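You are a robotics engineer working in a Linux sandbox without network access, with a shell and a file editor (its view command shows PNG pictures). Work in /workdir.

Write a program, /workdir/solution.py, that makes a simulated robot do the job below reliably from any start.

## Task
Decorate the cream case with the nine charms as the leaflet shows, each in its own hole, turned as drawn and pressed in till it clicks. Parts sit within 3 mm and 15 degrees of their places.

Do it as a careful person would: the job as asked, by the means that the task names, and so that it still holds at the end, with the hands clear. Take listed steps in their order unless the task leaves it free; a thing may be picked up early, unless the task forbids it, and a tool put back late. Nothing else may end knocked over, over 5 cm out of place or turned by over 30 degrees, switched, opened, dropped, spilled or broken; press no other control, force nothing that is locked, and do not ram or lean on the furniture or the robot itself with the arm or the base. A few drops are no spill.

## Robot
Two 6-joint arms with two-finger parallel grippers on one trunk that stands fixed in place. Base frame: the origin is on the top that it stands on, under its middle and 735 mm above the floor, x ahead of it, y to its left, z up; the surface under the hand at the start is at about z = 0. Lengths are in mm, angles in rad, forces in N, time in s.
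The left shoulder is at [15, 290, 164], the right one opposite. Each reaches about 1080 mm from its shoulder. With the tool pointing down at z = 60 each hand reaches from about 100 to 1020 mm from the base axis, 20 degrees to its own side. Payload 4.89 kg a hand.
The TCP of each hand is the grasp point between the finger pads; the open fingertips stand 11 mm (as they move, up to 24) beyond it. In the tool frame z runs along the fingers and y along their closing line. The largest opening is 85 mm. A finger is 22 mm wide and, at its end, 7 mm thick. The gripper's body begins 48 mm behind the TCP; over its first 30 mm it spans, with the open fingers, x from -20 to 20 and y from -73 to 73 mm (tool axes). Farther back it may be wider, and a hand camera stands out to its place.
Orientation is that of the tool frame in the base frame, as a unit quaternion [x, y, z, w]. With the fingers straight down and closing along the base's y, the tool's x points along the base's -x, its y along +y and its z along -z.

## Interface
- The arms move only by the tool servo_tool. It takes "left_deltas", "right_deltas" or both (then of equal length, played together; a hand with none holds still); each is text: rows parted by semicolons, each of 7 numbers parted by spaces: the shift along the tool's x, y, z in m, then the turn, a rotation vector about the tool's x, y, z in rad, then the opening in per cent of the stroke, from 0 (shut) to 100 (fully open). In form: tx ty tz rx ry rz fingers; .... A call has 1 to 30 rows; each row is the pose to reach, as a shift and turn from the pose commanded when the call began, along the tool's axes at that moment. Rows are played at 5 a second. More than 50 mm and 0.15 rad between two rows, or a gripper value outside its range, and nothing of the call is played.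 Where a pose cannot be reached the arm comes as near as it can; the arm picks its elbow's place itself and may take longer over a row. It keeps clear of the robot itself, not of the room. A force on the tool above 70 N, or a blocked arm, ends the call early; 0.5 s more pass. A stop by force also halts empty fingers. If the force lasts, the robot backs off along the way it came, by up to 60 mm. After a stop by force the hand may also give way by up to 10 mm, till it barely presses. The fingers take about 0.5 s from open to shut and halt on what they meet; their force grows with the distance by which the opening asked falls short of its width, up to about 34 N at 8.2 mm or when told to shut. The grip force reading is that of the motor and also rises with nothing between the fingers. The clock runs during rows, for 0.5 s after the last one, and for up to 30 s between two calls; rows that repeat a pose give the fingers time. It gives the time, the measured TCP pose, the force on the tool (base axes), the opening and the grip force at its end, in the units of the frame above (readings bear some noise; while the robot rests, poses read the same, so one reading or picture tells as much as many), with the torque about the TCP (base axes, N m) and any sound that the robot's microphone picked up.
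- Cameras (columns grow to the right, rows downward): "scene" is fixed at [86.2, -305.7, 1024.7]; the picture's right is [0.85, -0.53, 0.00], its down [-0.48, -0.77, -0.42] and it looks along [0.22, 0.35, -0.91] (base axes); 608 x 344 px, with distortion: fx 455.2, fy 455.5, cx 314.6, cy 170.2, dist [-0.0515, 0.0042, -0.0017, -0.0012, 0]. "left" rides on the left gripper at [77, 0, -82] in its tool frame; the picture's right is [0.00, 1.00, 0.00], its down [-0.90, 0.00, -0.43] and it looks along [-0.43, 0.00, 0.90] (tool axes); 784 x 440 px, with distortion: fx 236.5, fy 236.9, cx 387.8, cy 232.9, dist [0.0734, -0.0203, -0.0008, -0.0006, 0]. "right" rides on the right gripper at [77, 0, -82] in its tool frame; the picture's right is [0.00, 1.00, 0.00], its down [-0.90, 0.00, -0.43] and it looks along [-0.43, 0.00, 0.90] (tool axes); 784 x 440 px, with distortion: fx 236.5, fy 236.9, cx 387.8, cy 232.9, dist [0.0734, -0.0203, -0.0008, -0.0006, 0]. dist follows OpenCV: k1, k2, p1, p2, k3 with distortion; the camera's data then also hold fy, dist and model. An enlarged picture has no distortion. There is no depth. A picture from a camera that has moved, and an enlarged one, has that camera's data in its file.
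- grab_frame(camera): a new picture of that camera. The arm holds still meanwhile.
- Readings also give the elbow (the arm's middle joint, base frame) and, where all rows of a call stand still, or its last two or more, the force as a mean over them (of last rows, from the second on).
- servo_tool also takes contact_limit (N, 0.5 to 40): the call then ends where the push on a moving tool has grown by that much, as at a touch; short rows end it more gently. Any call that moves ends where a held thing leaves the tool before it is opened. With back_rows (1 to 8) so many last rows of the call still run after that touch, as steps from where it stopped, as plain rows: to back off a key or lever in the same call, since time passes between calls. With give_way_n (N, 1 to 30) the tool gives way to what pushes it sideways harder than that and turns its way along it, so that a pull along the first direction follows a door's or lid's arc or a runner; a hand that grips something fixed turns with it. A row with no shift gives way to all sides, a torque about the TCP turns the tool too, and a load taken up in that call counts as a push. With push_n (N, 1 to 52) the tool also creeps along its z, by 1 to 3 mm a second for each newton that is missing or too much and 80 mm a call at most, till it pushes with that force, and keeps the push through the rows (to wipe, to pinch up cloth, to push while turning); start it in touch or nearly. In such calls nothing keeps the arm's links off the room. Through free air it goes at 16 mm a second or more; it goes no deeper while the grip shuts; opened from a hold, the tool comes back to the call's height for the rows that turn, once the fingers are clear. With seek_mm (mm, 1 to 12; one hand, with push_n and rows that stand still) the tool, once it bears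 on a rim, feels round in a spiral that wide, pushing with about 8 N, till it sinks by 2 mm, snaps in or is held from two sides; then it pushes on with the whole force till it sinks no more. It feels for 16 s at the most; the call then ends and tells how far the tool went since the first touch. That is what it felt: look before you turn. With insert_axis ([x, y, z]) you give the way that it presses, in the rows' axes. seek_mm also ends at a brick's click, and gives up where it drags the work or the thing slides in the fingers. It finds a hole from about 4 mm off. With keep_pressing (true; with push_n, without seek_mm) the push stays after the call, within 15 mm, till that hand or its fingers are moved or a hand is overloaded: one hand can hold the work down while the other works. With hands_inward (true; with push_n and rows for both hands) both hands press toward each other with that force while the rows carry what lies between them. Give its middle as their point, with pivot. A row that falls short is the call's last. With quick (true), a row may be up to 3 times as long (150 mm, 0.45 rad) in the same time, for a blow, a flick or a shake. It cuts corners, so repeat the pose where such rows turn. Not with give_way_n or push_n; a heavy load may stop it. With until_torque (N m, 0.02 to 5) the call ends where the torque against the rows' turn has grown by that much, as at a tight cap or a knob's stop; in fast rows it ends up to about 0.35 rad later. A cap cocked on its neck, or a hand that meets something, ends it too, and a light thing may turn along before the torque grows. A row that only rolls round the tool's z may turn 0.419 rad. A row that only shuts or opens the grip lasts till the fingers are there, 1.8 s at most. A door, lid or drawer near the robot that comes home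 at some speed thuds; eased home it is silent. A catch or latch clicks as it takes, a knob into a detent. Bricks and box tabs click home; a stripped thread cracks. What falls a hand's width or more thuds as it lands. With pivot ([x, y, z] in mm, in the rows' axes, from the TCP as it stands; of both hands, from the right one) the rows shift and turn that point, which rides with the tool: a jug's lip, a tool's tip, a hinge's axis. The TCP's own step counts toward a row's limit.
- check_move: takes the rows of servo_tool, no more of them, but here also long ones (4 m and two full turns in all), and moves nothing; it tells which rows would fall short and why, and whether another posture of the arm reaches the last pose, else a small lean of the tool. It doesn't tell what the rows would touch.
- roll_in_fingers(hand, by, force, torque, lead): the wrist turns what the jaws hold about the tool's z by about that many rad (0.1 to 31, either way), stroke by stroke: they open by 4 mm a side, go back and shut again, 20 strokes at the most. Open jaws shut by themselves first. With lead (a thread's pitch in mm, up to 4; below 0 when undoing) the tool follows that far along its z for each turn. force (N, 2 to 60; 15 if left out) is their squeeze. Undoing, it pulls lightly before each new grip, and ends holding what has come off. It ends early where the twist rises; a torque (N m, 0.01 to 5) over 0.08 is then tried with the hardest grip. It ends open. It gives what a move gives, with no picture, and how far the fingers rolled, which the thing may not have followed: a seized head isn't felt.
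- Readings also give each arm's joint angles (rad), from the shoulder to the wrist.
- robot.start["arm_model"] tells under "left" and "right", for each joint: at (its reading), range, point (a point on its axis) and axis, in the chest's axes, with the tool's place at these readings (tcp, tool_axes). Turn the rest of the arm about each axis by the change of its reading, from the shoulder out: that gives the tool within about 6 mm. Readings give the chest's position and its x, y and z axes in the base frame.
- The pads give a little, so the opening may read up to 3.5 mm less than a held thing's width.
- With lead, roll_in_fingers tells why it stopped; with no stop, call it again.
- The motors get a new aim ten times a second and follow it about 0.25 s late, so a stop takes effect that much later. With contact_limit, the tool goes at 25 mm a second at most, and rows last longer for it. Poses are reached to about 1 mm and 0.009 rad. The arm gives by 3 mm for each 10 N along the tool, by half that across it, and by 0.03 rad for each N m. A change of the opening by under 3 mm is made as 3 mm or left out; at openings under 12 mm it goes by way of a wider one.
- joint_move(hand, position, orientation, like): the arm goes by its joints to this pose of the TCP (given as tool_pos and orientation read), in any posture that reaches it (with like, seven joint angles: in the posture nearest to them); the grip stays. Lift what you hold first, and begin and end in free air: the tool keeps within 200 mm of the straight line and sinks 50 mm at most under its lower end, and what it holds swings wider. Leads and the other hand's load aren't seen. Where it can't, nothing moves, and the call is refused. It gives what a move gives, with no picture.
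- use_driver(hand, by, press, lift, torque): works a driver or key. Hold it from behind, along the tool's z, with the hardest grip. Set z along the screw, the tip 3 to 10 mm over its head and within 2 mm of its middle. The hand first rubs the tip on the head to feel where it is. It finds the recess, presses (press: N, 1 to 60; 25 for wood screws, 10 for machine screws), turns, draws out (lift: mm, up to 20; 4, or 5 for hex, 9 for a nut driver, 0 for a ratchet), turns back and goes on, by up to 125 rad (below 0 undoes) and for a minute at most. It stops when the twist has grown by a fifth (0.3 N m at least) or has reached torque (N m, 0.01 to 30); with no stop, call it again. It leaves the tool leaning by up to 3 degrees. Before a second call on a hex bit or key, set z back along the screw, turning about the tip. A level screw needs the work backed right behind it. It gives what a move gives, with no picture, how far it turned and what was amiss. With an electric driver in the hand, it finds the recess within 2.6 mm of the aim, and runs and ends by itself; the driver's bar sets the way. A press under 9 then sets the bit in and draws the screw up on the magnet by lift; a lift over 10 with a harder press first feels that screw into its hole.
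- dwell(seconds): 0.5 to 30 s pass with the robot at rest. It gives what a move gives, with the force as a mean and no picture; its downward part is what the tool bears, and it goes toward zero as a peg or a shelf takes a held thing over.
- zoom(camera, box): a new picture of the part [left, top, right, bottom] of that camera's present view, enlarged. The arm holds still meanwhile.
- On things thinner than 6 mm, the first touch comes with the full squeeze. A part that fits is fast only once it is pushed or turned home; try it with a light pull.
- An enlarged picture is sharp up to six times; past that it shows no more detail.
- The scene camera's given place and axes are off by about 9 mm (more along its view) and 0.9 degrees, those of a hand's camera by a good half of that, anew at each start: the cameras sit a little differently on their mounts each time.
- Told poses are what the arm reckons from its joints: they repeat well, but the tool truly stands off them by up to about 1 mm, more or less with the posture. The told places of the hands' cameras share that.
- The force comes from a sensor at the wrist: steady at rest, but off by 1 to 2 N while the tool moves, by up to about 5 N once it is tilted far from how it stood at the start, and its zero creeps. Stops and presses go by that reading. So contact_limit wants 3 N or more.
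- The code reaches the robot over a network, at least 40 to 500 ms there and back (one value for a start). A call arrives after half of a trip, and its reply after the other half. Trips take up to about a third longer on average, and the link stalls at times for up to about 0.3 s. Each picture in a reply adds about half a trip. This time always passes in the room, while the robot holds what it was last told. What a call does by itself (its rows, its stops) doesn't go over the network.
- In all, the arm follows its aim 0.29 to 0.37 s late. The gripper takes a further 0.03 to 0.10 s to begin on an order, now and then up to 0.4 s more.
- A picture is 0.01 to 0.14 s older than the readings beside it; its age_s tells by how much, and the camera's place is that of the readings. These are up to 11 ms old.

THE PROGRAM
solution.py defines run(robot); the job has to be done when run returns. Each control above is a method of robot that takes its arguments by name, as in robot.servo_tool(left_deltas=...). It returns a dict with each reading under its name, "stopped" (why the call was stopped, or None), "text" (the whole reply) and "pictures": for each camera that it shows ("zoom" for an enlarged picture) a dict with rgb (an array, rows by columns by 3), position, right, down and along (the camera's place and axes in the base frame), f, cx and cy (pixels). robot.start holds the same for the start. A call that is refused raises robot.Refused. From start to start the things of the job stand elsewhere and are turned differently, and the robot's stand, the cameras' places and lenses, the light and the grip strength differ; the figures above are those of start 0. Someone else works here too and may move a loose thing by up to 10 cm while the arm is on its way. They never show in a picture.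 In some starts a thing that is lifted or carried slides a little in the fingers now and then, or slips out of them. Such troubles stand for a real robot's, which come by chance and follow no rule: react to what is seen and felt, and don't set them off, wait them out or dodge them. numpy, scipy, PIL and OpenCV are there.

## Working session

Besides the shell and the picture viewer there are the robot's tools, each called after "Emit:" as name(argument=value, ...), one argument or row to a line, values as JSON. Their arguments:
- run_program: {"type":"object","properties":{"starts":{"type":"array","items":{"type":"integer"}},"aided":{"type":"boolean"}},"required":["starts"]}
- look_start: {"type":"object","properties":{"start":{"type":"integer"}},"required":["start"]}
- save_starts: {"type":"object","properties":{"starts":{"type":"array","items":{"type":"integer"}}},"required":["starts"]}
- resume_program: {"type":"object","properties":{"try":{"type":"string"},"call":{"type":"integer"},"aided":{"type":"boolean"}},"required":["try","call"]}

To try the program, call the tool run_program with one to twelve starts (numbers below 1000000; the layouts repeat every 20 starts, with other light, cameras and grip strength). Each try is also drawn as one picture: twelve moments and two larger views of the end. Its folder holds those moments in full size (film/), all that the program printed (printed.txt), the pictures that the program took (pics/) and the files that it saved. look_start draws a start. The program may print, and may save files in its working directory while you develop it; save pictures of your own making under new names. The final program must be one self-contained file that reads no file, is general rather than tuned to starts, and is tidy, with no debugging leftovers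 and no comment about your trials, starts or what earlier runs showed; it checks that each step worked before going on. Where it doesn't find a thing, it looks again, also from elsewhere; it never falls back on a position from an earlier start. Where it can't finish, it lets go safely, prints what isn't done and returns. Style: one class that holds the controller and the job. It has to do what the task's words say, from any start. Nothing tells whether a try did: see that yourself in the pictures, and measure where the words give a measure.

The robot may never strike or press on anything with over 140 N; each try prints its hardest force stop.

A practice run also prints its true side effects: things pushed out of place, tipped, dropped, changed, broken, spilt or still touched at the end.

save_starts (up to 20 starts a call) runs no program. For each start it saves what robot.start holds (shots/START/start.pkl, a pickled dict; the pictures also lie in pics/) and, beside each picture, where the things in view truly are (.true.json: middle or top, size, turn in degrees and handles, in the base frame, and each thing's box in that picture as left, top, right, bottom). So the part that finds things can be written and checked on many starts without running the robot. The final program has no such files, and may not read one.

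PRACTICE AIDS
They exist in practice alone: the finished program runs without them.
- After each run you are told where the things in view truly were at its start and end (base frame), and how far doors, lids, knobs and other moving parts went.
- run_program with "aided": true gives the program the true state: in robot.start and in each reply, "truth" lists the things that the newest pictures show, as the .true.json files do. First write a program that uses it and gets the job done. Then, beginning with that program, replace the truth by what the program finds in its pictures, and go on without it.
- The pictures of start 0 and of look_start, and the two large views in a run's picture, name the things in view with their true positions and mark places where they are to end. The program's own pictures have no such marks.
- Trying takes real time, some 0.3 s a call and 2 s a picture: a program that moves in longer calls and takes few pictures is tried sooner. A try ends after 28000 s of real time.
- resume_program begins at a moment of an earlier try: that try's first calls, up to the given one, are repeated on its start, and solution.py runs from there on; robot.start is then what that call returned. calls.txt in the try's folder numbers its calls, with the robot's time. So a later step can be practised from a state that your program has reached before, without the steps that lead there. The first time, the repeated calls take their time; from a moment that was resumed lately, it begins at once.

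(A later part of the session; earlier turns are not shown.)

```bash
cd /workdir && ls && wc -l src/*.py && cat mk.sh && cat src/p0_head.py src/p1_shape.py
```

```text
cal.pkl
cal_003_start1_left.pkl
cal_003_start1_right.pkl
cal_003_start3_left.pkl
cal_003_start3_right.pkl
dev_collect.py
dev_job.py
dev_post.py
dev_self.py
dev_tmp.py
dv.py
ed.py
fits.pkl
geo.py
lg.py
lib_head.py
mk.sh
mkset.py
pics
runs
set.pkl
shots
show.py
solution.py
src
start0
t1.py
t10.py
t11.py
t12.py
t13.py
t14.py
t15.py
t16.py
t17.py
t18.py
t19.py
t2.py
t20.py
t21.py
t22.py
t23.py
t24.py
t25.py
t26.py
t27.py
t28.py
t29.py
t3.py
t30.py
t31.py
t4.py
t5.py
t6.py
t7.py
t8.py
t9.py
v
  219 src/p0_head.py
  357 src/p1_shape.py
  289 src/p2_control.py
  216 src/p3_scene.py
  102 src/p4_find.py
  123 src/p5_plan.py
  214 src/p6_job.py
 1520 total
#!/bin/bash
# usage: mk.sh tail.py  -> builds solution.py from src + tail
cd /workdir; cat src/p*.py $1 > solution.py
"""Decorate the cream case with nine charms as the leaflet shows.

The hand cameras are calibrated on the holes of the case. Each charm's full pose is fitted to
close pictures, a grasp is planned against a model of the bench, and a charm that does not lie
face up is turned over on a wooden stand before it is pressed into its hole.

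Lengths are in mm. Poses are 4 x 4 matrices. A charm's frame has its origin where the peg meets
the head, z towards the face and y towards the top of its drawing.
"""
from itertools import islice
from types import SimpleNamespace

import cv2
import numpy as np
from numpy.lib.stride_tricks import sliding_window_view
from scipy import sparse
from scipy.optimize import least_squares, linear_sum_assignment
from scipy.spatial import ConvexHull, cKDTree
from scipy.spatial.transform import Rotation

# The kit, in the board's frame: origin under the middle of the case, x towards its window.
CASE_TOP, STAND_TOP = 32.0, 18.0
BLOCKS = np.array([  # middle x, middle y, half length, half width, top
    [0, 0, 135, 260, 6], [5, 157.5, 100, 52.5, STAND_TOP], [5, -157.5, 100, 52.5, STAND_TOP],
    [0, 0, 95, 65, 14], [0, 0, 74.5, 43, CASE_TOP]], float)
CASE_HOLES = np.array([[x, y, CASE_TOP] for x, y in [
    (33, 22), (33, -22), (14, 0), (-5, 22), (-5, -22), (-24, 0), (-43, 22), (-43, -22), (-60, 0)]])
STAND_SPOTS = np.array([[x, y * side, STAND_TOP] for side in (1, -1) for x, y in [
    (5, 165), (45, 150), (-35, 150), (78, 168), (-68, 168)]])
WALL_AHEAD, WALL_RIGHT = 440.0, 590.0
CASE_HOLE_RADIUS = 2.95
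HEAD, PEG, PEG_RADIUS, PEG_TIP_RADIUS, PEG_CHAMFER = 8.0, 4.0, 2.8, 1.7, 1.1
MIDDLE = np.array([0, 0, HEAD / 2])
FLIP = np.array([[-1, 0, 0, 0], [0, 1, 0, 0], [0, 0, -1, HEAD], [0, 0, 0, 1]])
CLOSE_SCALE, CLOSE_HALF = 8, 176
COLOURS = {'heart': (150, 32, 34), 'star': (200, 162, 27), 'flower': (180, 90, 124), 'clover': (44, 128, 60),
           'raindrop': (34, 69, 158), 'diamond': (112, 60, 155), 'arrow': (40, 40, 40), 'sun': (210, 108, 38),
           'hexagon': (34, 138, 136)}
SYMMETRY = {'heart': 1, 'star': 5, 'flower': 6, 'clover': 4, 'raindrop': 1, 'diamond': 2, 'arrow': 1,
            'sun': 12, 'hexagon': 6}
PEG_OFFSET = {'heart': -1.7, 'raindrop': 0.3}  # along y, from the head's centre of area

# The leaflet: half width, height, depth, lean; its lower drawings (left, up, width, height, shade).
LEAFLET_HALF, LEAFLET_TOP, LEAFLET_DEPTH, LEAFLET_LEAN = 210.0, 265.0, 200.0, np.radians(30)
LEAFLET_DRAWINGS = [(135, 64, 59, 92, 0.25), (0, 76.5, 74, 115, 0.7), (-134.5, 70, 59, 103, 1.0)]
LEAFLET_SCALE = 0.69  # of the last drawing, the view from above

# The robot's own post, as boxes in the base frame: middle and half size.
POST = np.array([[[0, 0, 22], [44, 44, 22]], [[0, 0, 75], [34, 34, 30]], [[15, 0, 132], [56, 26, 30]],
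                 [[-20, 0, 300], [42, 22, 150]]], float)
ARM_FOOT = (60.0, 420.0, 115.0)  # x, y to either side and radius of what the arms hide of the table

# The hand, in the tool frame.
PAD_HALF, PAD_THICK, PAD_LENGTH, TIP = 11.0, 7.2, 37.0, 23.8
STROKE, BODY_MARGIN = 85.0, 2.0
MOUNT = np.array([[0, -0.9029, -0.4298, 77], [1, 0, 0, 0], [0, -0.4298, 0.9029, -82], [0, 0, 0, 1]])
SIDES = {'left': 1, 'right': -1}
TRAVEL_HEIGHT, TRAVEL_OPENING = 52.0, 26.0
RELEASE_GAP, LAY_GAP, APPROACH, HOVER = 1.9, 3.2, 20.0, 16.0
GIVE = np.array([0.18, 0.18, 0.37])  # mm that the arm yields to each newton
PICK_ROOM = [(2.4, 0.8), (1.5, 0.5), (1.0, -0.2)]  # gap to each pad, and least clearance round the fingers
LYING, HELD = (0.25, 90), (0.2, 3)  # how firmly a fit keeps to the expected place and turn
CALIBRATION_VIEWS = [  # yaw, pitch, and the tool's place from the case: ahead, aside, above
    (0, 0.45, 60, 0, 110), (0, 0, 30, 90, 50), (0, -0.5, -30, 0, 50), (0, 0, 30, -90, 50), (0.9, 0.1, 30, 50, 60),
    (-0.8, 0.5, 100, -40, 60), (-1.6, 0, 60, 60, 50), (-1.6, -0.4, 0, -60, 50), (-2.4, 0, 20, 0, 60)]
SURVEY_PLACES = [(130, 90), (110, 250), (-10, 230), (10, 60)]
UP = np.array([0.0, 0.0, 1.0])


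class Trouble(Exception):
    """A step did not work."""


def unit(v):
    return v / np.maximum(np.linalg.norm(v, axis=-1, keepdims=True), 1e-9)


def frame(R=np.eye(3), p=(0, 0, 0)):
    R, p = np.asarray(R, float), np.asarray(p, float)
    T = np.zeros(np.broadcast_shapes(R.shape[:-2], p.shape[:-1]) + (4, 4))
    T[..., :3, :3], T[..., :3, 3], T[..., 3, 3] = R, p, 1
    return T


def turn(vector):
    """Rotation matrices from rotation vectors of any batch shape."""
    vector = np.array(vector, float)
    return Rotation.from_rotvec(vector.reshape(-1, 3)).as_matrix().reshape(vector.shape + (3,))


def spin(angle):
    return turn(np.multiply.outer(angle, UP))


def rotation_vector(R):
    return Rotation.from_matrix(R.reshape(-1, 3, 3)).as_rotvec().reshape(R.shape[:-1])


def angle_between(A, B):
    trace = np.einsum('...ij,...ij->...', A[..., :3, :3], B[..., :3, :3])
    return np.arccos(np.clip((trace - 1) / 2, -1, 1))


def inverse(T):
    R = np.swapaxes(T[..., :3, :3], -1, -2)
    return frame(R, -np.einsum('...ij,...j->...i', R, T[..., :3, 3]))


def carry(T, points):
    """A point or rows of points as seen from outside the frame or frames T."""
    points = np.asarray(points, float)
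    if points.ndim == 1:
        return T[..., :3, :3] @ points + T[..., :3, 3]
    return points @ np.swapaxes(T[..., :3, :3], -1, -2) + T[..., None, :3, 3]


def shifted(T, offset):
    return frame(T[..., :3, :3], T[..., :3, 3] + offset)


def pointing_down(yaw=0.0, pitch=0.0):
    """Tool axes with the fingers down; a positive pitch turns the camera's view downward."""
    return spin(yaw) @ np.diag([-1.0, 1.0, -1.0]) @ turn(np.multiply.outer(pitch, [0, 1.0, 0]))


def lay_down_axes():
    """Tool axes for laying a charm down: leaning along the pads, or across them."""
    pitch, roll = np.radians(np.vstack([grid(np.arange(-60, 41, 10), [0]), grid([-20, 0, 20], [-48, -40, 40, 48])])).T
    return pointing_down(0 * pitch, pitch) @ turn(roll[:, None] * [1, 0, 0])


def grid(*axes):
    return np.stack(np.meshgrid(*axes, indexing='ij'), -1).reshape(-1, len(axes)).astype(float)


def box_distance(points, middle, half):
    d = np.abs(points - middle) - half
    return np.linalg.norm(np.maximum(d, 0), axis=-1) + np.minimum(d.max(-1), 0)


def box_hides(eye, points, middle, half):
    """Whether a box lies on the line from the eye to each point."""
    way = points - eye
    way = np.where(np.abs(way) < 1e-9, 1e-9, way)
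    a, b = (middle - half - eye) / way, (middle + half - eye) / way
    enter, leave = np.minimum(a, b).max(-1), np.maximum(a, b).min(-1)
    return (enter < leave) & (enter < 1) & (leave > 0)


def pad_points(opening, step):
    """Points on the edges of both finger pads near their tips."""
    across = np.linspace(-PAD_HALF, PAD_HALF, int(np.ceil(2 * PAD_HALF / step)) + 1)
    back = TIP - np.arange(step, 24, step)
    one = np.vstack([grid(across, [0, PAD_THICK], [TIP]),
                     grid([-PAD_HALF, PAD_HALF], [PAD_THICK / 2], [TIP]),
                     grid([-PAD_HALF, PAD_HALF], [0, PAD_THICK], back)]) + [0, opening / 2, 0]
    return np.vstack([one, one * [1, -1, 1]])


def body_points(opening):
    """Points on the gripper behind its pads, with the camera."""
    y = opening / 2
    one = np.vstack([
        grid([-7.5, 0, 7.5], [y + 13.5], [17.5, 8]), grid([-14, 14], [y, y + 15], [-12]),
        grid([-14, 14], [y + 29], [-18]), grid([-20, 20], [y, 55], [-42]),
        grid([-20, 20], [0, 72], [-66]), grid([-28, 28], [30], [-98, -150]),
        grid([-57], [19], [-80, -120]), grid([-40, 40], [0], [-98, -150]),
        grid([0], [44], [-90, -150]), [[66, 18, -82], [88, 18, -74], [104, 18, -104]]])
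    return np.vstack([one, one * [1, -1, 1]])


def lowest_reach(axes, openings):
    """The height of the hand's lowest point above the TCP with these axes, for each opening."""
    shut, wider = [np.r_[pad_points(opening, 22) @ axes[2], body_points(opening) @ axes[2] - BODY_MARGIN]
                   for opening in (0, 1)]
    return (shut + np.multiply.outer(openings, wider - shut)).min(-1)


def project(view, points):
    x, y, z = np.moveaxis((points - view.pose[:3, 3]) @ view.pose[:3, :3], -1, 0)
    z = np.maximum(z, 1e-3)
    x, y = np.clip(x / z, -2.05, 2.05), np.clip(y / z, -1.3, 1.3)
    if view.dist is not None:
        k1, k2, p1, p2, k3 = view.dist
        r2 = x * x + y * y
        k = 1 + r2 * (k1 + r2 * (k2 + r2 * k3))
        x, y = (x * k + 2 * p1 * x * y + p2 * (r2 + 2 * x * x),
                y * k + 2 * p2 * x * y + p1 * (r2 + 2 * y * y))
    return np.stack([view.fx * x + view.cx, view.fy * y + view.cy], -1)


def sample(image, pixels):
    """Bilinear samples at an array (rows, columns, 2) of pixel places."""
    return cv2.remap(image, pixels.astype(np.float32), None, cv2.INTER_LINEAR,
                     borderMode=cv2.BORDER_REPLICATE)


def in_picture(view, pixels, margin=1):
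    size = np.array(view.rgb.shape[1::-1])
    return ((pixels >= margin) & (pixels <= size - 1 - margin)).all(-1)


def rectify(view, plane, half_x, half_y, step):
    """The picture laid onto a plane: image, points and where the picture covers them."""
    xs, ys = np.arange(-half_x, half_x + step / 2, step), np.arange(-half_y, half_y + step / 2, step)
    points = carry(plane, grid(xs, ys, [0])).reshape(len(xs), len(ys), 3)
    pixels = project(view, points)
    return sample(view.rgb, pixels), points, in_picture(view, pixels)


def opponent(rgb):
    """Logarithmic brightness and two colour differences."""
    r, g, b = np.moveaxis(np.log(rgb + 12), -1, 0)
    return np.stack([(r + g + b) / 3, r - g, (r + g) / 2 - b], -1).astype(np.float32)


def slopes(image, blur):
    image = cv2.GaussianBlur(image, (0, 0), blur)
    return cv2.Sobel(image, cv2.CV_32F, 1, 0) / 8, cv2.Sobel(image, cv2.CV_32F, 0, 1) / 8


def sphere(count):
    """Directions spread evenly, from straight up to straight down."""
    z = 1 - (2 * np.arange(count) + 1) / count
    around = np.arange(count) * np.pi * (3 - 5 ** 0.5)
    return np.c_[np.sqrt(1 - z * z) * np.cos(around), np.sqrt(1 - z * z) * np.sin(around), z]


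def facing(direction):
    """Axes with z along each direction."""
    side = np.cross(UP, direction) + [1e-9, 0, 0]
    return turn(unit(side) * np.arccos(np.clip(direction[..., 2:], -1, 1)))


def charm_outline(kind):
    """The corners of a head's outline, anticlockwise, with the peg at the origin."""
    def polar(radii):
        angles = np.arange(len(radii)) * 2 * np.pi / len(radii)
        return np.c_[-np.sin(angles), np.cos(angles)] * np.array(radii)[:, None]

    t = np.arange(72) * np.pi / 36
    x, y = {
        'heart': lambda: 0.559 * np.c_[-16 * np.sin(t) ** 3,
                                      13 * np.cos(t) - 5 * np.cos(2 * t) - 2 * np.cos(3 * t) - np.cos(4 * t)],
        'star': lambda: polar([9.63, 5.21] * 5),
        'flower': lambda: polar(6.42 + 2.63 * np.abs(np.cos(3 * t))),
        'clover': lambda: polar(4.96 + 4.27 * np.abs(np.sin(2 * t)) ** 0.6),
        'raindrop': lambda: 9.39 * np.c_[-np.sin(t) * np.sin(t / 2), np.cos(t)],
        'diamond': lambda: polar([10.15, 7.42] * 2),
        'arrow': lambda: 4.44 * np.array([[0, 2], [-2, 0], [-1, 0], [-1, -2], [1, -2], [1, 0], [2, 0]]),
        'sun': lambda: polar([9.0, 7.52] * 12),
        'hexagon': lambda: polar([8.81] * 6)}[kind]().T
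    cross = x * np.roll(y, -1) - y * np.roll(x, -1)
    return np.c_[x, y - ((y + np.roll(y, -1)) * cross).sum() / (3 * cross.sum()) - PEG_OFFSET.get(kind, 0)]


def outline_distance(shape, points):
    """Signed distance of points in a charm's frame from its outline, seen along the peg."""
    cells = np.clip(points[..., :2] * 10 + 160.5, 0, 320).astype(int)
    beyond = np.maximum(np.abs(points[..., :2]).max(-1) - 16, 0)
    return shape.field[cells[..., 0], cells[..., 1]] + beyond


def visible_edges(shape, eyes, count=110):
    """For each direction of sight: points on the head's visible edges, the tangents there,
    the length that each stands for and whether it lies on the silhouette."""
    corners = shape.outline
    sides = np.roll(corners, -1, 0) - corners
    reached = np.r_[0, np.cumsum(np.linalg.norm(sides, axis=1))]
    along = (np.arange(54) + 0.5) * reached[-1] / 54
    side = np.searchsorted(reached, along) - 1
    sides = np.c_[unit(sides), np.zeros(len(sides))]
    rim = np.c_[corners[side], np.zeros(54)] + sides[side] * (along - reached[side])[:, None]
    posts = grid([1.2, 3.1, 4.9, 6.8], np.arange(len(corners)))
    corner = posts[:, 1].astype(int)
    points = np.vstack([rim, rim + HEAD * UP, np.c_[corners[corner], posts[:, 0]]])
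    tangents = np.vstack([sides[side], sides[side], np.tile(UP, (len(posts), 1))])
    walls = eyes @ np.cross(sides, UP).T > 0
    grazed = walls != np.roll(walls, 1, 1)
    sharp = (np.sum(sides * np.roll(sides, 1, 0), 1) < 0.8) & walls
    shown = np.hstack([(eyes[:, 2:] < 0) | walls[:, side], (eyes[:, 2:] > 0) | walls[:, side],
                       (grazed | sharp)[:, corner]])
    normals = np.cross(tangents, eyes[:, None])
    length = np.linalg.norm(normals, axis=-1) * np.r_[np.full(108, reached[-1] / 54), np.full(len(posts), 2.0)]
    keep = np.argsort(-(shown * length), axis=1)[:, :count]
    points, tangents = points[keep], tangents[keep]
    normals, length = unit(np.take_along_axis(normals, keep[..., None], 1)), np.take_along_axis(shown * length, keep, 1)

    def pierces(starts, nearest):
        rise = np.where(np.abs(eyes[:, 2:]) < 1e-3, 1e-3, eyes[:, 2:])
        ends = np.sort(np.stack([-starts[..., 2] / rise, (HEAD - starts[..., 2]) / rise]), 0)
        first, last = np.maximum(ends[0], nearest), np.minimum(ends[1], 20)
        depth = np.min([outline_distance(shape, starts + (first + share * (last - first))[..., None] * eyes[:, None])
                        for share in np.linspace(0, 1, 12)], 0)
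        return (last > first) & (depth < -0.12)

    length = length * ~pierces(points, 0.5)
    ahead, behind = pierces(points + 0.7 * normals, -20), pierces(points - 0.7 * normals, -20)
    return points, np.where((ahead & ~behind)[..., None], -tangents, tangents), length, ~(ahead & behind)


def charm_shape(kind):
    shape = SimpleNamespace(kind=kind, outline=charm_outline(kind), symmetry=SYMMETRY[kind])
< truncated lines 375-392 >
...long_outline(corners, step):
    """The corners of a polygon and points between them, at height 0."""
    points = np.vstack([np.linspace(a, b, int(np.linalg.norm(b - a) / step) + 1, endpoint=False)
                        for a, b in zip(corners, np.roll(corners, -1, 0))])
    return np.c_[points, np.zeros(len(points))]


def grasp_table(tools, widths, merits):
    """Grasps: the tool's pose in the charm's frame, the opening, how good it is, and a number
    shared by those that differ only by a shift."""
    table = np.recarray(len(tools), [('tool', float, (4, 4)), ('width', float), ('merit', float), ('way', int)])
    table.tool, table.width, table.merit, table.way = tools, widths, merits, 0
    return table


def rim_grasps(shape):
    """Grasps across the head, for each closing direction, with the fingers at any slant to the peg."""
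    rim = along_outline(shape.outline, 0.3)
    sides = np.roll(shape.hull, -1, 0) - shape.hull
    flats = np.arctan2(sides[:, 1], sides[:, 0])[np.linalg.norm(sides, axis=1) > 4]
    yaws = []
    for yaw in (*flats, *np.radians(np.arange(0, 180, 10))):
        if all(abs(np.sin(yaw - other)) > 0.08 for other in yaws):
            yaws.append(yaw)
    slant, aside, depth = grid(np.radians(np.arange(-180, 180, 10)), [0, 3, -3, 5.5, -5.5, 7.5, -7.5, 9, -9],
                               [-0.5, 0.5, 1.5, 2.5, 4, 5.5, 7.5]).T
    for yaw in (*yaws, *np.add(yaws, np.pi)):
        axes = pointing_down(yaw)
        across, along, _ = (rim @ axes).T
        width = np.ptp(along)
        touches = across[along > along.max() - 0.15], across[along < along.min() + 0.15]
        low, high = max(touch.min() for touch in touches), min(touch.max() for touch in touches)
        middle = (low + high) / 2
        lines = [touch[touch * sign >= min((touch * sign).max(), middle * sign + 1.5)] * sign
                 for touch in touches for sign in (1, -1)]
        lines = np.array([line.min() for line in lines]) * [1, -1, 1, -1] - middle
        nearby = [np.ptp(rim @ pointing_down(yaw + change)[:, 1]) for change in (0.12, -0.12)]
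        insecure = 10 * max(low - high, 0) / width + 0.7 * (min(nearby) < width - 0.03)
        R = pointing_down(np.full(len(slant), yaw), slant)
        contact = np.c_[aside, np.zeros(len(R)), TIP - depth]
        on_pad = (grid(lines, [0], np.linspace(-3.75, 3.75, 16)) @ axes.T) @ R + contact[:, None]
        covered = (np.abs(on_pad[..., 0]) < PAD_HALF - 1) & (on_pad[..., 2] < TIP)
        covered = covered.reshape(len(R), 4, 16).sum(2).min(1) / 2
        slanted = on_pad[..., 2].reshape(len(R), 4, 16).mean(2).max(1)
        centre = axes @ [middle, (along.max() + along.min()) / 2, 0] + MIDDLE
        merit = 0.8 * np.minimum(covered, 5.5) + 0.4 * np.minimum(TIP - slanted, 1.5) - insecure - 0.06 * np.abs(aside)
        yield grasp_table(frame(R, centre - (R @ contact[..., None])[..., 0]), width, merit)[covered >= 2.5]


def face_grasps(shape):
    """Grasps on the two faces of the head, short of the peg, for a charm that lies on its side."""
    side, yaw, aside, short = grid([1, -1], np.radians(np.arange(0, 360, 15)), [0, 4, -4, 7, -7], [3.8, 4.6, 5.6]).T
    R = spin(yaw) @ turn(side[:, None] * [np.pi / 2, 0, 0])
    tools = frame(R, MIDDLE - (R @ np.c_[aside, np.zeros(len(R)), TIP + short][..., None])[..., 0])
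    cells = grid(*[np.arange(-11, 11.1, 0.5)] * 2, [0])
    x, _, z = np.moveaxis(carry(inverse(tools), cells[outline_distance(shape, cells) < 0]), -1, 0)
    area = ((np.abs(x) < PAD_HALF - 1) & (z < TIP - 0.7)).sum(1) / 4
    merit = np.minimum(0.8 * np.sqrt(area), 4) + np.minimum(short - 3.8, 0.8) - 0.06 * np.abs(aside)
    return grasp_table(tools, HEAD, merit)[area > 8]


def likeness(kind, colours):
    """How much each pixel has the colour of a charm: about 1 on it and 0 on a grey ground."""
    if kind == 'arrow':
        return np.clip(4.9 - colours[..., 0] - 0.6 * np.linalg.norm(colours[..., 1:], axis=-1), -0.3, 1.3)
    hue = opponent(np.array(COLOURS[kind], float))[1:]
    hue /= hue @ hue
    along = colours[..., 1] * hue[0] + colours[..., 2] * hue[1]
    return np.clip(along - np.abs(colours[..., 2] * hue[0] - colours[..., 1] * hue[1]), -0.2, 1.2)


def blob_strength(kind, colours, seen):
    """How much each 2 mm cell of the bench looks like the middle of this charm."""
    if kind == 'arrow':
        look = np.clip(5.2 - colours[..., 0] - 1.2 * np.linalg.norm(colours[..., 1:], axis=-1), -1, 2)
    else:
        own = complex(*opponent(np.array(COLOURS[kind], float))[1:])
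        ratio = (colours[..., 1] + 1j * colours[..., 2]) / own
        least = 0.45 if kind == 'sun' else 0.2
        look = (np.exp(-(np.angle(ratio) / 0.3) ** 2) * np.clip((np.abs(ratio) - least) / 0.45, 0, 1)
                * np.clip(3.2 - 1.5 * np.abs(ratio), 0, 1))
    look, weight = [cv2.GaussianBlur(np.float32(image), (0, 0), 1.6) for image in (look * seen, seen)]
    look /= weight + 0.01
    ring = [np.roll(np.where(weight > 0.3, look, 1), (round(8 * np.cos(a)), round(8 * np.sin(a))), (0, 1))
            for a in np.arange(8) * np.pi / 4]
    return np.maximum(look - np.sort(ring, 0)[5], 0)


def close_up(view, kind, point):
    """A view resampled as if the camera had looked straight at a point."""
    eye = view.pose[:3, 3]
    near = SimpleNamespace(pose=frame(facing(unit(point - eye)), eye), view=view,
                           focal=CLOSE_SCALE * np.linalg.norm(point - eye))
    half = CLOSE_HALF / CLOSE_SCALE
    near.rgb, _, near.covered = rectify(view, frame(near.pose[:3, :3], point), half, half, 1 / CLOSE_SCALE)
    near.colours = opponent(near.rgb)
    near.likeness, near.mirrors = likeness(kind, near.colours).astype(np.float32), kind == 'arrow'
    near.coarse = edge_maps(near, 0.27)
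    return near


def close_pixels(near, points):
    local = (points - near.pose[:3, 3]) @ near.pose[:3, :3]
    return near.focal * local[..., :2] / local[..., 2:] + CLOSE_HALF


def close_values(near, image, points):
    i, j = np.moveaxis(np.clip(close_pixels(near, points) + 0.5, 0, 2 * CLOSE_HALF).astype(int), -1, 0)
    return image[i, j]


def edge_maps(near, blur):
    """Edge strength by kind (inner edge, silhouette), direction of the normal and pixel."""
    gj, gi = slopes(np.dstack([near.colours * np.float32([1, 0.8, 0.6]), near.likeness]), blur * CLOSE_SCALE)
    ii, ij, jj = [(a * b)[..., :3].sum(-1) for a, b in ((gi, gi), (gi, gj), (gj, gj))]
    usable = cv2.erode(near.covered.astype(np.uint8), np.ones((7, 7)), borderValue=0)
    faint = 0.03 / (blur * CLOSE_SCALE)
    maps = np.zeros((2, 24) + ii.shape, np.float32)
    for k in range(12):
        c, s = float(np.cos(k * np.pi / 12)), float(np.sin(k * np.pi / 12))
        across = np.maximum(ii * c * c + 2 * ij * c * s + jj * s * s, 0)
        along = np.sqrt(np.maximum(ii + jj - across, 0))
        edge = np.maximum(np.sqrt(across) - along, 0) * usable
        rise = (gi[..., 3] * c + gj[..., 3] * s) * usable
        maps[0, k] = maps[0, k + 12] = 0.6 * edge / (edge + faint)
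        for index, fall in ((k, -rise), (k + 12, rise)):
            fall = np.clip(fall, -edge, 2 * edge)
            signed = np.maximum(1.5 * edge + 0.5 * fall if near.mirrors else 0.3 * edge + fall, 0)
            maps[1, index] = signed / (signed + 2.5 * faint)
    return maps


def align(shape, poses, nears, maps, reach, hidden=None, prior=None):
    """One Gauss-Newton step that draws the edges of each pose onto those of the pictures.
    Gives the new poses, the edge length that the old ones explain, and its share of the silhouette."""
    offsets = np.linspace(-2, 2, 13) * reach
    falloff = np.exp(-0.5 * (offsets / reach) ** 2).astype(np.float32)
    R, middles = poses[:, :3, :3], carry(poses, MIDDLE)
    normal, gradient = np.zeros((len(poses), 6, 6)), np.zeros((len(poses), 6))
    score, matched, total = np.zeros((3, len(poses)))
    for near, strength in zip(nears, maps):
        eye = near.pose[:3, 3]
        entry = shape.eyes.query(unit(np.einsum('nji,nj->ni', R, eye - middles)))[1]
        points, tangents, length, outer = [column[entry] for column in shape.edges]
        points = points @ np.swapaxes(R, 1, 2) + poses[:, None, :3, 3]
        normals = unit(np.cross(tangents @ np.swapaxes(R, 1, 2), eye - points))
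        if hidden is not None:
            length = length * ~hidden(near.view, points + 0.5 * normals)
        pixels = close_pixels(near, points)
        across = close_pixels(near, points + normals) - pixels
        direction = np.round(np.arctan2(across[..., 1], across[..., 0]) * 12 / np.pi).astype(int) % 24
        i, j = [np.clip(pixels[..., k, None] + across[..., k, None] * offsets + 0.5, 0, 2 * CLOSE_HALF).astype(int)
                for k in (0, 1)]
        size = strength.shape[-1]
        response = strength.ravel()[((outer * 24 + direction)[..., None] * size + i) * size + j] * falloff
        peak = response.max(-1)
        share = np.maximum(response - 0.7 * peak[..., None], 0) + 1e-9
        shift = share @ offsets / share.sum(-1)
        J = np.concatenate([normals, np.cross(points - middles[:, None], normals)], -1)
        weighted = np.swapaxes(J * (length * peak ** 2)[..., None], 1, 2)
        normal += weighted @ J
        gradient += (weighted @ shift[..., None])[..., 0]
        score += (length * (peak - np.where(outer, 0.3, 0.13))).sum(1)
        matched += (length * outer * np.minimum(peak / 0.5, 1)).sum(1)
        total += (length * outer).sum(1)
    if prior is not None:
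        expected, stiffness = prior
        error = np.hstack([carry(expected, MIDDLE) - middles, rotation_vector(expected[:3, :3] @ np.swapaxes(R, 1, 2))])
        normal, gradient = normal + stiffness, gradient + error @ stiffness
    step = 1.3 * np.linalg.solve(normal + np.diag([0.2, 0.2, 0.2, 3, 3, 3]), gradient[..., None])[..., 0]
    R = turn(step[:, 3:]) @ R
    return frame(R, middles + step[:, :3] - R @ MIDDLE), score, matched / (total + 1e-6)


def best_distinct(shape, poses, scores, count, apart):
    """The best poses that differ from one another by more than the head's symmetry."""
    order = np.argsort(-scores)
    ring = spin(np.arange(shape.symmetry) * 2 * np.pi / shape.symmetry)
    twins = np.concatenate([ring, ring @ FLIP[:3, :3]])
    middles, kept = carry(poses, MIDDLE), []
    while len(order) and len(kept) < count:
        kept.append(order[0])
        angles = angle_between(poses[order, None], poses[order[0], :3, :3] @ twins).min(1)
        order = order[9 * angles + np.linalg.norm(middles[order] - middles[order[0]], axis=1) > apart]
    return poses[kept]


def coarse_poses(shape, nears, point):
    """The likeliest of all ways in which a head can lie within 9 mm of a point."""
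    count = max(4, int(np.ceil(24 / shape.symmetry)))
    spins = spin(np.arange(count) * 2 * np.pi / shape.symmetry / count)
    R = (facing(np.vstack([UP, sphere(220)[:110]]))[:, None] @ spins).reshape(-1, 3, 3)
    tables = []
    for near in nears:
        cells = near.coarse[..., 4:-5, 4:-5].reshape(2, 24, 43, CLOSE_SCALE, 43, CLOSE_SCALE).max((3, 5))
        cells = cells - np.float32([0.2, 0.38])[:, None, None, None]
        windows = sliding_window_view(cells, (19, 19), (2, 3)).reshape(-1, 19 * 19)
        local = np.swapaxes(R, 1, 2) @ near.pose[:3, :3]
        entry = shape.eyes.query(-local[..., 2])[1]
        points, tangents, length, outer = [column[entry] for column in shape.edges]
        i, j, _ = np.moveaxis(np.clip(np.round((points - MIDDLE) @ local) + 12, 0, 24).astype(int), -1, 0)
        ti, tj, _ = np.moveaxis(tangents @ local, -1, 0)
        index = ((outer * 24 + np.round(np.arctan2(ti, -tj) * 12 / np.pi).astype(int) % 24) * 25 + i) * 25 + j
        rows = np.arange(len(R) + 1) * length.shape[1]
        tables.append(sparse.csr_matrix((np.float32(length).ravel(), index.ravel(), rows),
                                        (len(R), len(windows))) @ windows)
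    best = np.argsort(-sum(table.max(1) for table in tables))[:500]
    places = grid(*[np.arange(-9, 10)] * 3)
    places = places[np.linalg.norm(places, axis=1) < 9.4]
    total = sum(table[best][:, (np.round(places @ near.pose[:3, :2]).astype(int) + 9) @ [19, 1]]
                for table, near in zip(tables, nears))
    poses = frame(R[best], point + places[total.argmax(1)] - R[best] @ MIDDLE)
    return poses[np.argsort(-total.max(1))[:190]]


def fit_charm(shape, poses, nears, hidden=None, prior=None):
    """Refine many guesses down to the pose that explains the pictures best: pose, score, share."""
    maps = [near.coarse for near in nears]
    for reaches, count in (((1.1, 0.9, 0.8, 0.7, 0.6), 40), ((0.6, 0.5, 0.4, 0.4, 0.3), 8)):
        for reach in reaches:
            poses, scores, _ = align(shape, poses, nears, maps, reach, hidden, prior)
        poses = best_distinct(shape, poses, scores, count, 0.6)
    maps = [edge_maps(near, 0.14) for near in nears]
    for reach in (0.35, 0.3, 0.25, 0.25, 0.2, 0.2, 0.2, 0.2):
        poses, scores, shares = align(shape, poses, nears, maps, reach, hidden, prior)
    best = scores.argmax()
    return poses[best], scores[best], shares[best]


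def peg_evidence(shape, pose, nears, hidden):
    """How well the pictures show the peg's outline wherever this pose would have it in sight."""
    evidence = 0.0
    for near in nears:
        eye = unit(carry(inverse(pose), near.pose[:3, 3]))
        side = unit(np.cross(eye, UP) + [1e-9, 0, 0])
        angles = np.r_[np.zeros(4), np.full(4, np.pi), (np.arange(16) + 0.5) * np.pi / 8][:, None]
        normals = np.cos(angles) * side + np.sin(angles) * np.cross(side, eye)
        radial = unit(normals * [1, 1, 0])
        depth = np.r_[np.tile(np.linspace(0.8, PEG - PEG_CHAMFER, 4), 2), np.zeros(8), np.full(8, PEG - PEG_CHAMFER)]
        points, tips = PEG_RADIUS * radial - depth[:, None] * UP, PEG_TIP_RADIUS * radial - PEG * UP
        points = np.where(np.sum((tips - points) * normals, 1, keepdims=True) > 0, tips, points)
        rays = points[:, None] + np.arange(1, 18)[:, None] * eye
        shown = ~((outline_distance(shape, rays) < 0.4) & (rays[..., 2] > -0.05) & (rays[..., 2] < HEAD)).any(1)
        points, normals = carry(pose, points), normals @ pose[:3, :3].T
        i, j = (normals @ near.pose[:3, :2]).T
        maps = near.coarse[0, np.round(np.arctan2(j, i) * 12 / np.pi).astype(int) % 24]
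        response = [close_values(near, strength, point + np.arange(-3, 4)[:, None] * 0.13 * normal).max()
                    for strength, point, normal in zip(maps, points, normals)]
        evidence += (np.array(response) - 0.22) @ (shown & ~hidden(near.view, points))
    return evidence


def nearest_twin(shape, pose, other):
    """Of the poses that are alike by the head's symmetry, the one turned least from another."""
    twins = pose @ frame(spin(np.arange(shape.symmetry) * 2 * np.pi / shape.symmetry))
    return twins[angle_between(twins, other).argmin()]
```

```bash
cd /workdir && cat src/p2_control.py
```

```text
class CharmFitter:
    """The controller of both arms and the job that it does."""

    def __init__(self, robot):
        self.robot = robot
        self.hands = {side: self.new_hand(side) for side in SIDES}
        self.read(robot.start)
        for hand in self.hands.values():
            hand.commanded, hand.asked = hand.measured, min(hand.opening, STROKE)
        self.leaflet = None
        self.chance = np.random.default_rng(0)
        self.charms = {kind: SimpleNamespace(kind=kind, shape=charm_shape(kind), spots=[], pose=None, hole=None,
                                             turn=0.0, tries=0, layings=0, clicked=False, done=False, trouble='')
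                       for kind in COLOURS}

    # ---------------------------------------------------------------- arms

    def new_hand(self, side):
        model = self.robot.start['arm_model'][side]
        chest = np.array(self.robot.start['chest position'])
        moving = [i for i, (low, high) in enumerate(model['range']) if high > low]
        picture = self.robot.start['pictures'][side]
        return SimpleNamespace(
            side=side, sign=SIDES[side], home=np.array(model['at'])[moving],
            limits=np.array(model['range'])[moving], points=np.array(model['point'])[moving] + chest,
            axes=unit(np.array(model['axis'])[moving]),
            tool=frame(Rotation.from_matrix(np.array(model['tool_axes']).T).as_matrix(),
                       model['tcp'] + chest),
            lens=picture, mount=MOUNT, board=None, parked=False, views=[])

    def read(self, reply):
        self.reply = reply
        for side, hand in self.hands.items():
            hand.measured = frame(Rotation.from_quat(reply[side + '_orientation']).as_matrix(),
                                  reply[side + '_tool_pos'])
            hand.opening = reply[side + '_opening']
            hand.force = np.array(reply[side + '_wrist_force'])

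    def other(self, hand):
        return self.hands['left' if hand.side == 'right' else 'right']

    def forward(self, hand, q):
        """Joint points, joint axes and tool poses for rows of joint angles."""
        T = frame(p=np.zeros((len(q), 3)))
        points, axes = [], []
        for point, axis, angle in zip(hand.points, hand.axes, (q - hand.home).T):
            points.append(carry(T, point))
            axes.append(T[:, :3, :3] @ axis)
            R = turn(angle[:, None] * axis)
            T = T @ frame(R, point - R @ point)
        return np.stack(points, 1), np.stack(axes, 1), T @ hand.tool

    def joints(self, hand, poses):
        """Joint angles for tool poses, in the arm's present posture, and which of them hold."""
        def bearing(p):
            d = p - hand.points[0]
            offset = (hand.points[-1] - hand.points[0]) @ hand.axes[1]
            reach = np.maximum(np.hypot(d[..., 0], d[..., 1]), abs(offset))
            return np.arctan2(d[..., 1], d[..., 0]) - np.arcsin(offset / reach)

        to_wrist = carry(inverse(hand.tool), hand.points[-2]) * UP
        q = np.tile(hand.home, (len(poses), 1))
        swing = bearing(carry(poses, to_wrist)) - bearing(carry(hand.tool, to_wrist))
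        q[:, 0] += swing * hand.axes[0, 2]
        for _ in range(18):
            points, axes, tools = self.forward(hand, q)
            twist = rotation_vector(poses[:, :3, :3] @ np.swapaxes(tools[:, :3, :3], 1, 2))
            error = np.hstack([poses[:, :3, 3] - tools[:, :3, 3], 300 * twist])
            if np.abs(error).max() < 0.02:
                break
            J = np.concatenate([np.cross(axes, tools[:, None, :3, 3] - points), 300 * axes], 2)
            step = np.linalg.solve(J @ np.swapaxes(J, 1, 2) + 20 * np.eye(6), J @ error[..., None])[..., 0]
            q += step / np.maximum(1, np.abs(step[:, :5]).max(1, keepdims=True) / 0.5)
        q[:, 5] = (q[:, 5] + np.pi) % (2 * np.pi) - np.pi
        slack = np.minimum(q - hand.limits[:, 0], hand.limits[:, 1] - q).min(1)
        ahead = np.cross(axes[:, 1], UP)
        ahead *= np.sign(np.cross(hand.axes[1], UP) @ (hand.points[-2] - hand.points[0]))
        good = ((np.abs(error).max(1) < 0.5) & (slack > 0.05) & (np.sin(q[:, 4]) > 0.3) & (q[:, 2] > 0.3)
                & (np.sum((points[:, 4] - points[:, 0]) * ahead, 1) > 60))
        return q, good

    # ---------------------------------------------------------------- room

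    def bench_distance(self, hand, points):
        """Distance from the table and from all that is fixed on the board."""
        distance = points[..., 2]
        if hand.board is not None:
            x, y, z = np.moveaxis((points - hand.board[:3, 3]) @ hand.board[:3, :3], -1, 0)
            distance = z
            for mx, my, hx, hy, top in BLOCKS:
                dx, dy, dz = np.abs(x - mx) - hx, np.abs(y - my) - hy, z - top
                outside = np.sqrt(np.maximum(dx, 0) ** 2 + np.maximum(dy, 0) ** 2 + np.maximum(dz, 0) ** 2)
                distance = np.minimum(distance, outside + np.minimum(np.maximum(np.maximum(dx, dy), dz), 0))
        return distance

    def room_distance(self, hand, points):
        """Distance from the leaflet and from the bounds of the working space."""
        distance = np.full(points.shape[:-1], np.inf)
        if hand.board is not None:
            local = points - hand.board[:3, 3]
            distance = np.minimum(WALL_AHEAD - local[..., 0], WALL_RIGHT + local[..., 1])
        if self.leaflet is not None:
            x, y, z = np.moveaxis((points - self.leaflet[:3, 3]) @ self.leaflet[:3, :3], -1, 0)
            face = z * np.sin(LEAFLET_LEAN) - x * np.cos(LEAFLET_LEAN)
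            distance = np.minimum(distance, np.max(
                [face, np.abs(y) - LEAFLET_HALF, z - LEAFLET_TOP, x - LEAFLET_DEPTH], 0))
        return distance

    def arm_margin(self, hand, poses, opening):
        """Room to spare round the links and the gripper at each tool pose; far below 0 out of reach."""
        q, good = self.joints(hand, poses)
        points = self.forward(hand, q)[0]
        wrist = points[:, 5] - 100 * poses[:, :3, 2]
        links = np.stack([points[:, 2], (points[:, 2] + points[:, 3]) / 2, (points[:, 2] + 3 * points[:, 3]) / 4,
                          points[:, 3], (points[:, 3] + points[:, 4]) / 2, points[:, 4], wrist], 1)
        gripper = carry(poses, np.vstack([body_points(opening), pad_points(opening, 22)]))
        margin = np.minimum(self.room_distance(hand, links), self.bench_distance(hand, links)).min(1) - 72
        margin = np.minimum(margin, self.room_distance(hand, gripper).min(1) - 7)
        for middle, half in POST:
            margin = np.minimum(margin, box_distance(gripper, middle, half).min(1) - 6)
        return np.where(good, margin, -999)

    def route(self, hand, start, goal, opening, via=(), height=TRAVEL_HEIGHT):
        """Rows that rise from one pose, cross above the bench and sink to another, or None."""
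        outline = np.vstack([body_points(opening), pad_points(opening, 22), [[0, 0, TIP + 9]]])

        def raised(poses):
            lowest = carry(poses, outline)[..., 2].min(-1)
            return shifted(poses, np.maximum(0, height - lowest)[..., None] * UP)

        stops = np.array([raised(start), *via, raised(goal)])
        q = self.joints(hand, stops)[0]
        crossing = [stops[:1]]
        for a, b, qa, qb in zip(stops, stops[1:], q, q[1:]):
            share = np.linspace(0, 1, 25)[1:, None]
            axes = self.forward(hand, qa + share * (qb - qa))[2][:, :3, :3]
            axes[-1] = b[:3, :3]
            crossing.append(raised(frame(axes, a[:3, 3] + share * (b[:3, 3] - a[:3, 3]))))
        crossing = np.concatenate(crossing)
        pace = np.maximum(np.linalg.norm(np.diff(crossing[:, :3, 3], axis=0), axis=1) / 44,
                          angle_between(crossing[1:], crossing[:-1]) / 0.135)
        progress = np.r_[0, np.cumsum(pace + 1e-6)]
        places = np.interp(np.linspace(0, progress[-1], int(progress[-1]) + 2), progress, np.arange(len(crossing)))
        index = np.minimum(places.astype(int), len(crossing) - 2)
        crossing = self.blend(crossing[index], crossing[index + 1], places - index)
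        rows = self.line(start, [*crossing, goal])
        margin = self.arm_margin(hand, np.array([start, *rows]), opening)
        free = margin[1:] > np.clip(margin[0] - 2, -25, 0)
        smooth = np.abs(np.diff(self.joints(hand, rows)[0], axis=0)).max(initial=0) < 1
        return rows if smooth and free[min(2, len(rows) - 1):].all() and margin[-1] > 0 else None

    @staticmethod
    def blend(a, b, share):
        share = np.asarray(share)[..., None]
        twist = rotation_vector(np.swapaxes(a[..., :3, :3], -1, -2) @ b[..., :3, :3])
        return frame(a[..., :3, :3] @ turn(twist * share), a[..., :3, 3] + share * (b[..., :3, 3] - a[..., :3, 3]))

    def line(self, start, stops, step=46.0):
        """Rows along straight lines through the stops."""
        rows = []
        for stop in stops:
            count = max(np.linalg.norm(stop[:3, 3] - start[:3, 3]) / step, angle_between(start, stop) / 0.142)
            if count > 0.002:
                count = int(np.ceil(count))
                rows.extend(self.blend(start, stop, np.arange(1, count + 1) / count))
                start = stop
        return np.array(rows or [start])

    def routes(self, hand, start, goal, opening):
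        """Routes between two poses that are clear of the room, the shortest first."""
        middle = np.array([330.0, 0, 0]) if hand.board is None else hand.board[:3, 3] * [1, 1, 0]
        halfway = self.joints(hand, np.array([start, goal]))[0].mean(0, keepdims=True)
        axes = self.forward(hand, halfway)[2][0, :3, :3]
        upright = pointing_down(np.arctan2(-axes[0, 1], axes[1, 1]))
        hub = middle + [0, 60 * hand.sign, 130]
        near = [shifted(T, 90 * unit((hub - T[:3, 3]) * [1, 0.4, 0]) + [0, 0, 60]) for T in (start, goal)]
        for via, height in (((), TRAVEL_HEIGHT), (near[1:], TRAVEL_HEIGHT), (near[:1], TRAVEL_HEIGHT),
                            (near, TRAVEL_HEIGHT), ([frame(upright, hub)], TRAVEL_HEIGHT),
                            ([near[0], frame(upright, hub), near[1]], 100), ((), 180), ((), 290)):
            rows = self.route(hand, start, goal, opening, via, height)
            if rows is not None:
                yield rows

    # ---------------------------------------------------------------- moves

    @staticmethod
    def row_text(hand, rows, opening):
        deltas = inverse(hand.commanded) @ rows
        turns = rotation_vector(deltas[:, :3, :3])
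        for last, this in zip(turns, turns[1:]):
            this += 2 * np.pi * unit(this) * np.round((last - this) @ unit(this) / (2 * np.pi))
        numbers = np.c_[deltas[:, :3, 3] / 1000, turns, np.full(len(rows), np.clip(100 * opening / STROKE, 0, 100))]
        return {hand.side + '_deltas': '; '.join(' '.join(f'{v:.6f}' for v in row) for row in numbers)}

    def in_reach(self, hand, rows, opening):
        """Whether the robot expects to play these rows without meeting itself."""
        rows = rows[np.unique(np.linspace(0, len(rows) - 1, 30).round().astype(int))]
        try:
            reply = self.robot.check_move(**self.row_text(hand, rows, opening))
        except self.robot.Refused:
            return False
        return 'every row is in reach' in reply['text']

    def play(self, hand, rows, opening=None, pressing=False, **options):
        """Play rows; tells whether the hand got to the last one."""
        hand.asked = hand.asked if opening is None else opening
        hand.parked = False
        self.heard = ''
        for first in range(0, len(rows), 20):
            part = np.array(rows[first:first + 20])
            reply = self.robot.servo_tool(**self.row_text(hand, part, hand.asked), **options)
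            self.read(reply)
            self.heard += ' '.join(line for line in reply['text'].splitlines() if line.startswith('heard'))
            hand.commanded = part[-1]
            missed = 0 if pressing else max(np.linalg.norm((hand.measured - part[-1])[:3, 3]),
                                            100 * angle_between(hand.measured, part[-1]))
            if reply['stopped'] or missed > 1.4:
                hand.commanded = hand.measured
            if reply['stopped'] or missed > 3:
                return False
        return True

    def slide(self, hand, pose, step=46.0, **options):
        return self.play(hand, self.line(hand.commanded, [pose], step), **options)

    def grip(self, hand, opening):
        self.play(hand, [hand.commanded] * 2, opening)

    def travel(self, hand, goal, opening=None):
        """Go to a pose over a clear route; tells whether the hand is there."""
        width = max(hand.opening, opening or 0)
        for rows in self.routes(hand, hand.commanded, goal, width):
            if self.in_reach(hand, rows, width):
                return self.play(hand, [*rows, goal], opening)
        return False

    def park(self, hand):
        if not hand.parked:
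            middle = -50 * hand.sign if hand.board is None else hand.board[1, 3]
            for x, y, z in ((320, 400, 270), (270, 380, 330), (380, 360, 330)):
                if self.travel(hand, frame(pointing_down(), [x, middle + y * hand.sign, z])):
                    hand.parked = True
                    return
            raise Trouble(f'the {hand.side} hand finds no way out of the working space')

    # ---------------------------------------------------------------- cameras

    def as_view(self, hand, picture):
        return SimpleNamespace(
            rgb=picture['rgb'].astype(np.float32), tool=hand.measured,
            pose=hand.measured @ hand.mount, fx=picture['f'], fy=picture.get('fy', picture['f']),
            cx=picture['cx'], cy=picture['cy'], dist=picture.get('dist'), opening=hand.opening)

    def picture(self, hand):
        return self.as_view(hand, self.robot.grab_frame(camera=hand.side)['pictures'][hand.side])

    def zoom(self, hand, point, radius):
        """An enlarged picture that shows a ball of this radius about a point."""
        whole = self.as_view(hand, hand.lens)
        size = np.array(whole.rgb.shape[1::-1], float)
        depth = carry(inverse(whole.pose), point)[2]
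        half = size * np.clip(whole.fx * radius / depth / size[1], 1 / 12, 1 / 2.2)
        middle = np.clip(project(whole, point), half, size - half)
        box = [int(v) for v in (*(middle - half), *(middle + half))]
        return self.as_view(hand, self.robot.zoom(camera=hand.side, box=box)['pictures']['zoom'])

    @staticmethod
    def behind_gripper(view, points, margin=0.0):
        """Whether the camera's own gripper hides each point."""
        to_tool = inverse(view.tool)
        eye, points = carry(to_tool, view.pose[:3, 3]), (points - view.tool[:3, 3]) @ view.tool[:3, :3]
        y, tip = view.opening / 2, TIP - 13 * (view.opening / STROKE) ** 2.5
        hidden = box_hides(eye, points, np.array([0, 0, -75]), np.array([20, 75, 30]) + margin)
        for side in (1, -1):
            for middle, half in (([0, y + 3.7, tip - PAD_LENGTH / 2], [PAD_HALF, 3.7, PAD_LENGTH / 2]),
                                 ([0, y + 10, tip - 22], [7.5, 3.5, 16]), ([0, y + 15, tip - 55], [16, 22, 22])):
                hidden |= box_hides(eye, points, np.array(middle) * [1, side, 1], np.array(half) + margin)
        return hidden

    @staticmethod
    def behind_bench(hand, eye, points, margin=0.0):
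        hidden = np.any([box_hides(eye, points, middle, half + 6) for middle, half in POST], 0)
        eye = carry(inverse(hand.board), eye)
        points = (points - hand.board[:3, 3]) @ hand.board[:3, :3]
        for x, y, hx, hy, top in BLOCKS:
            hidden |= box_hides(eye, points, np.array([x, y, 0]), np.array([hx, hy, top]) + margin)
        return hidden
```

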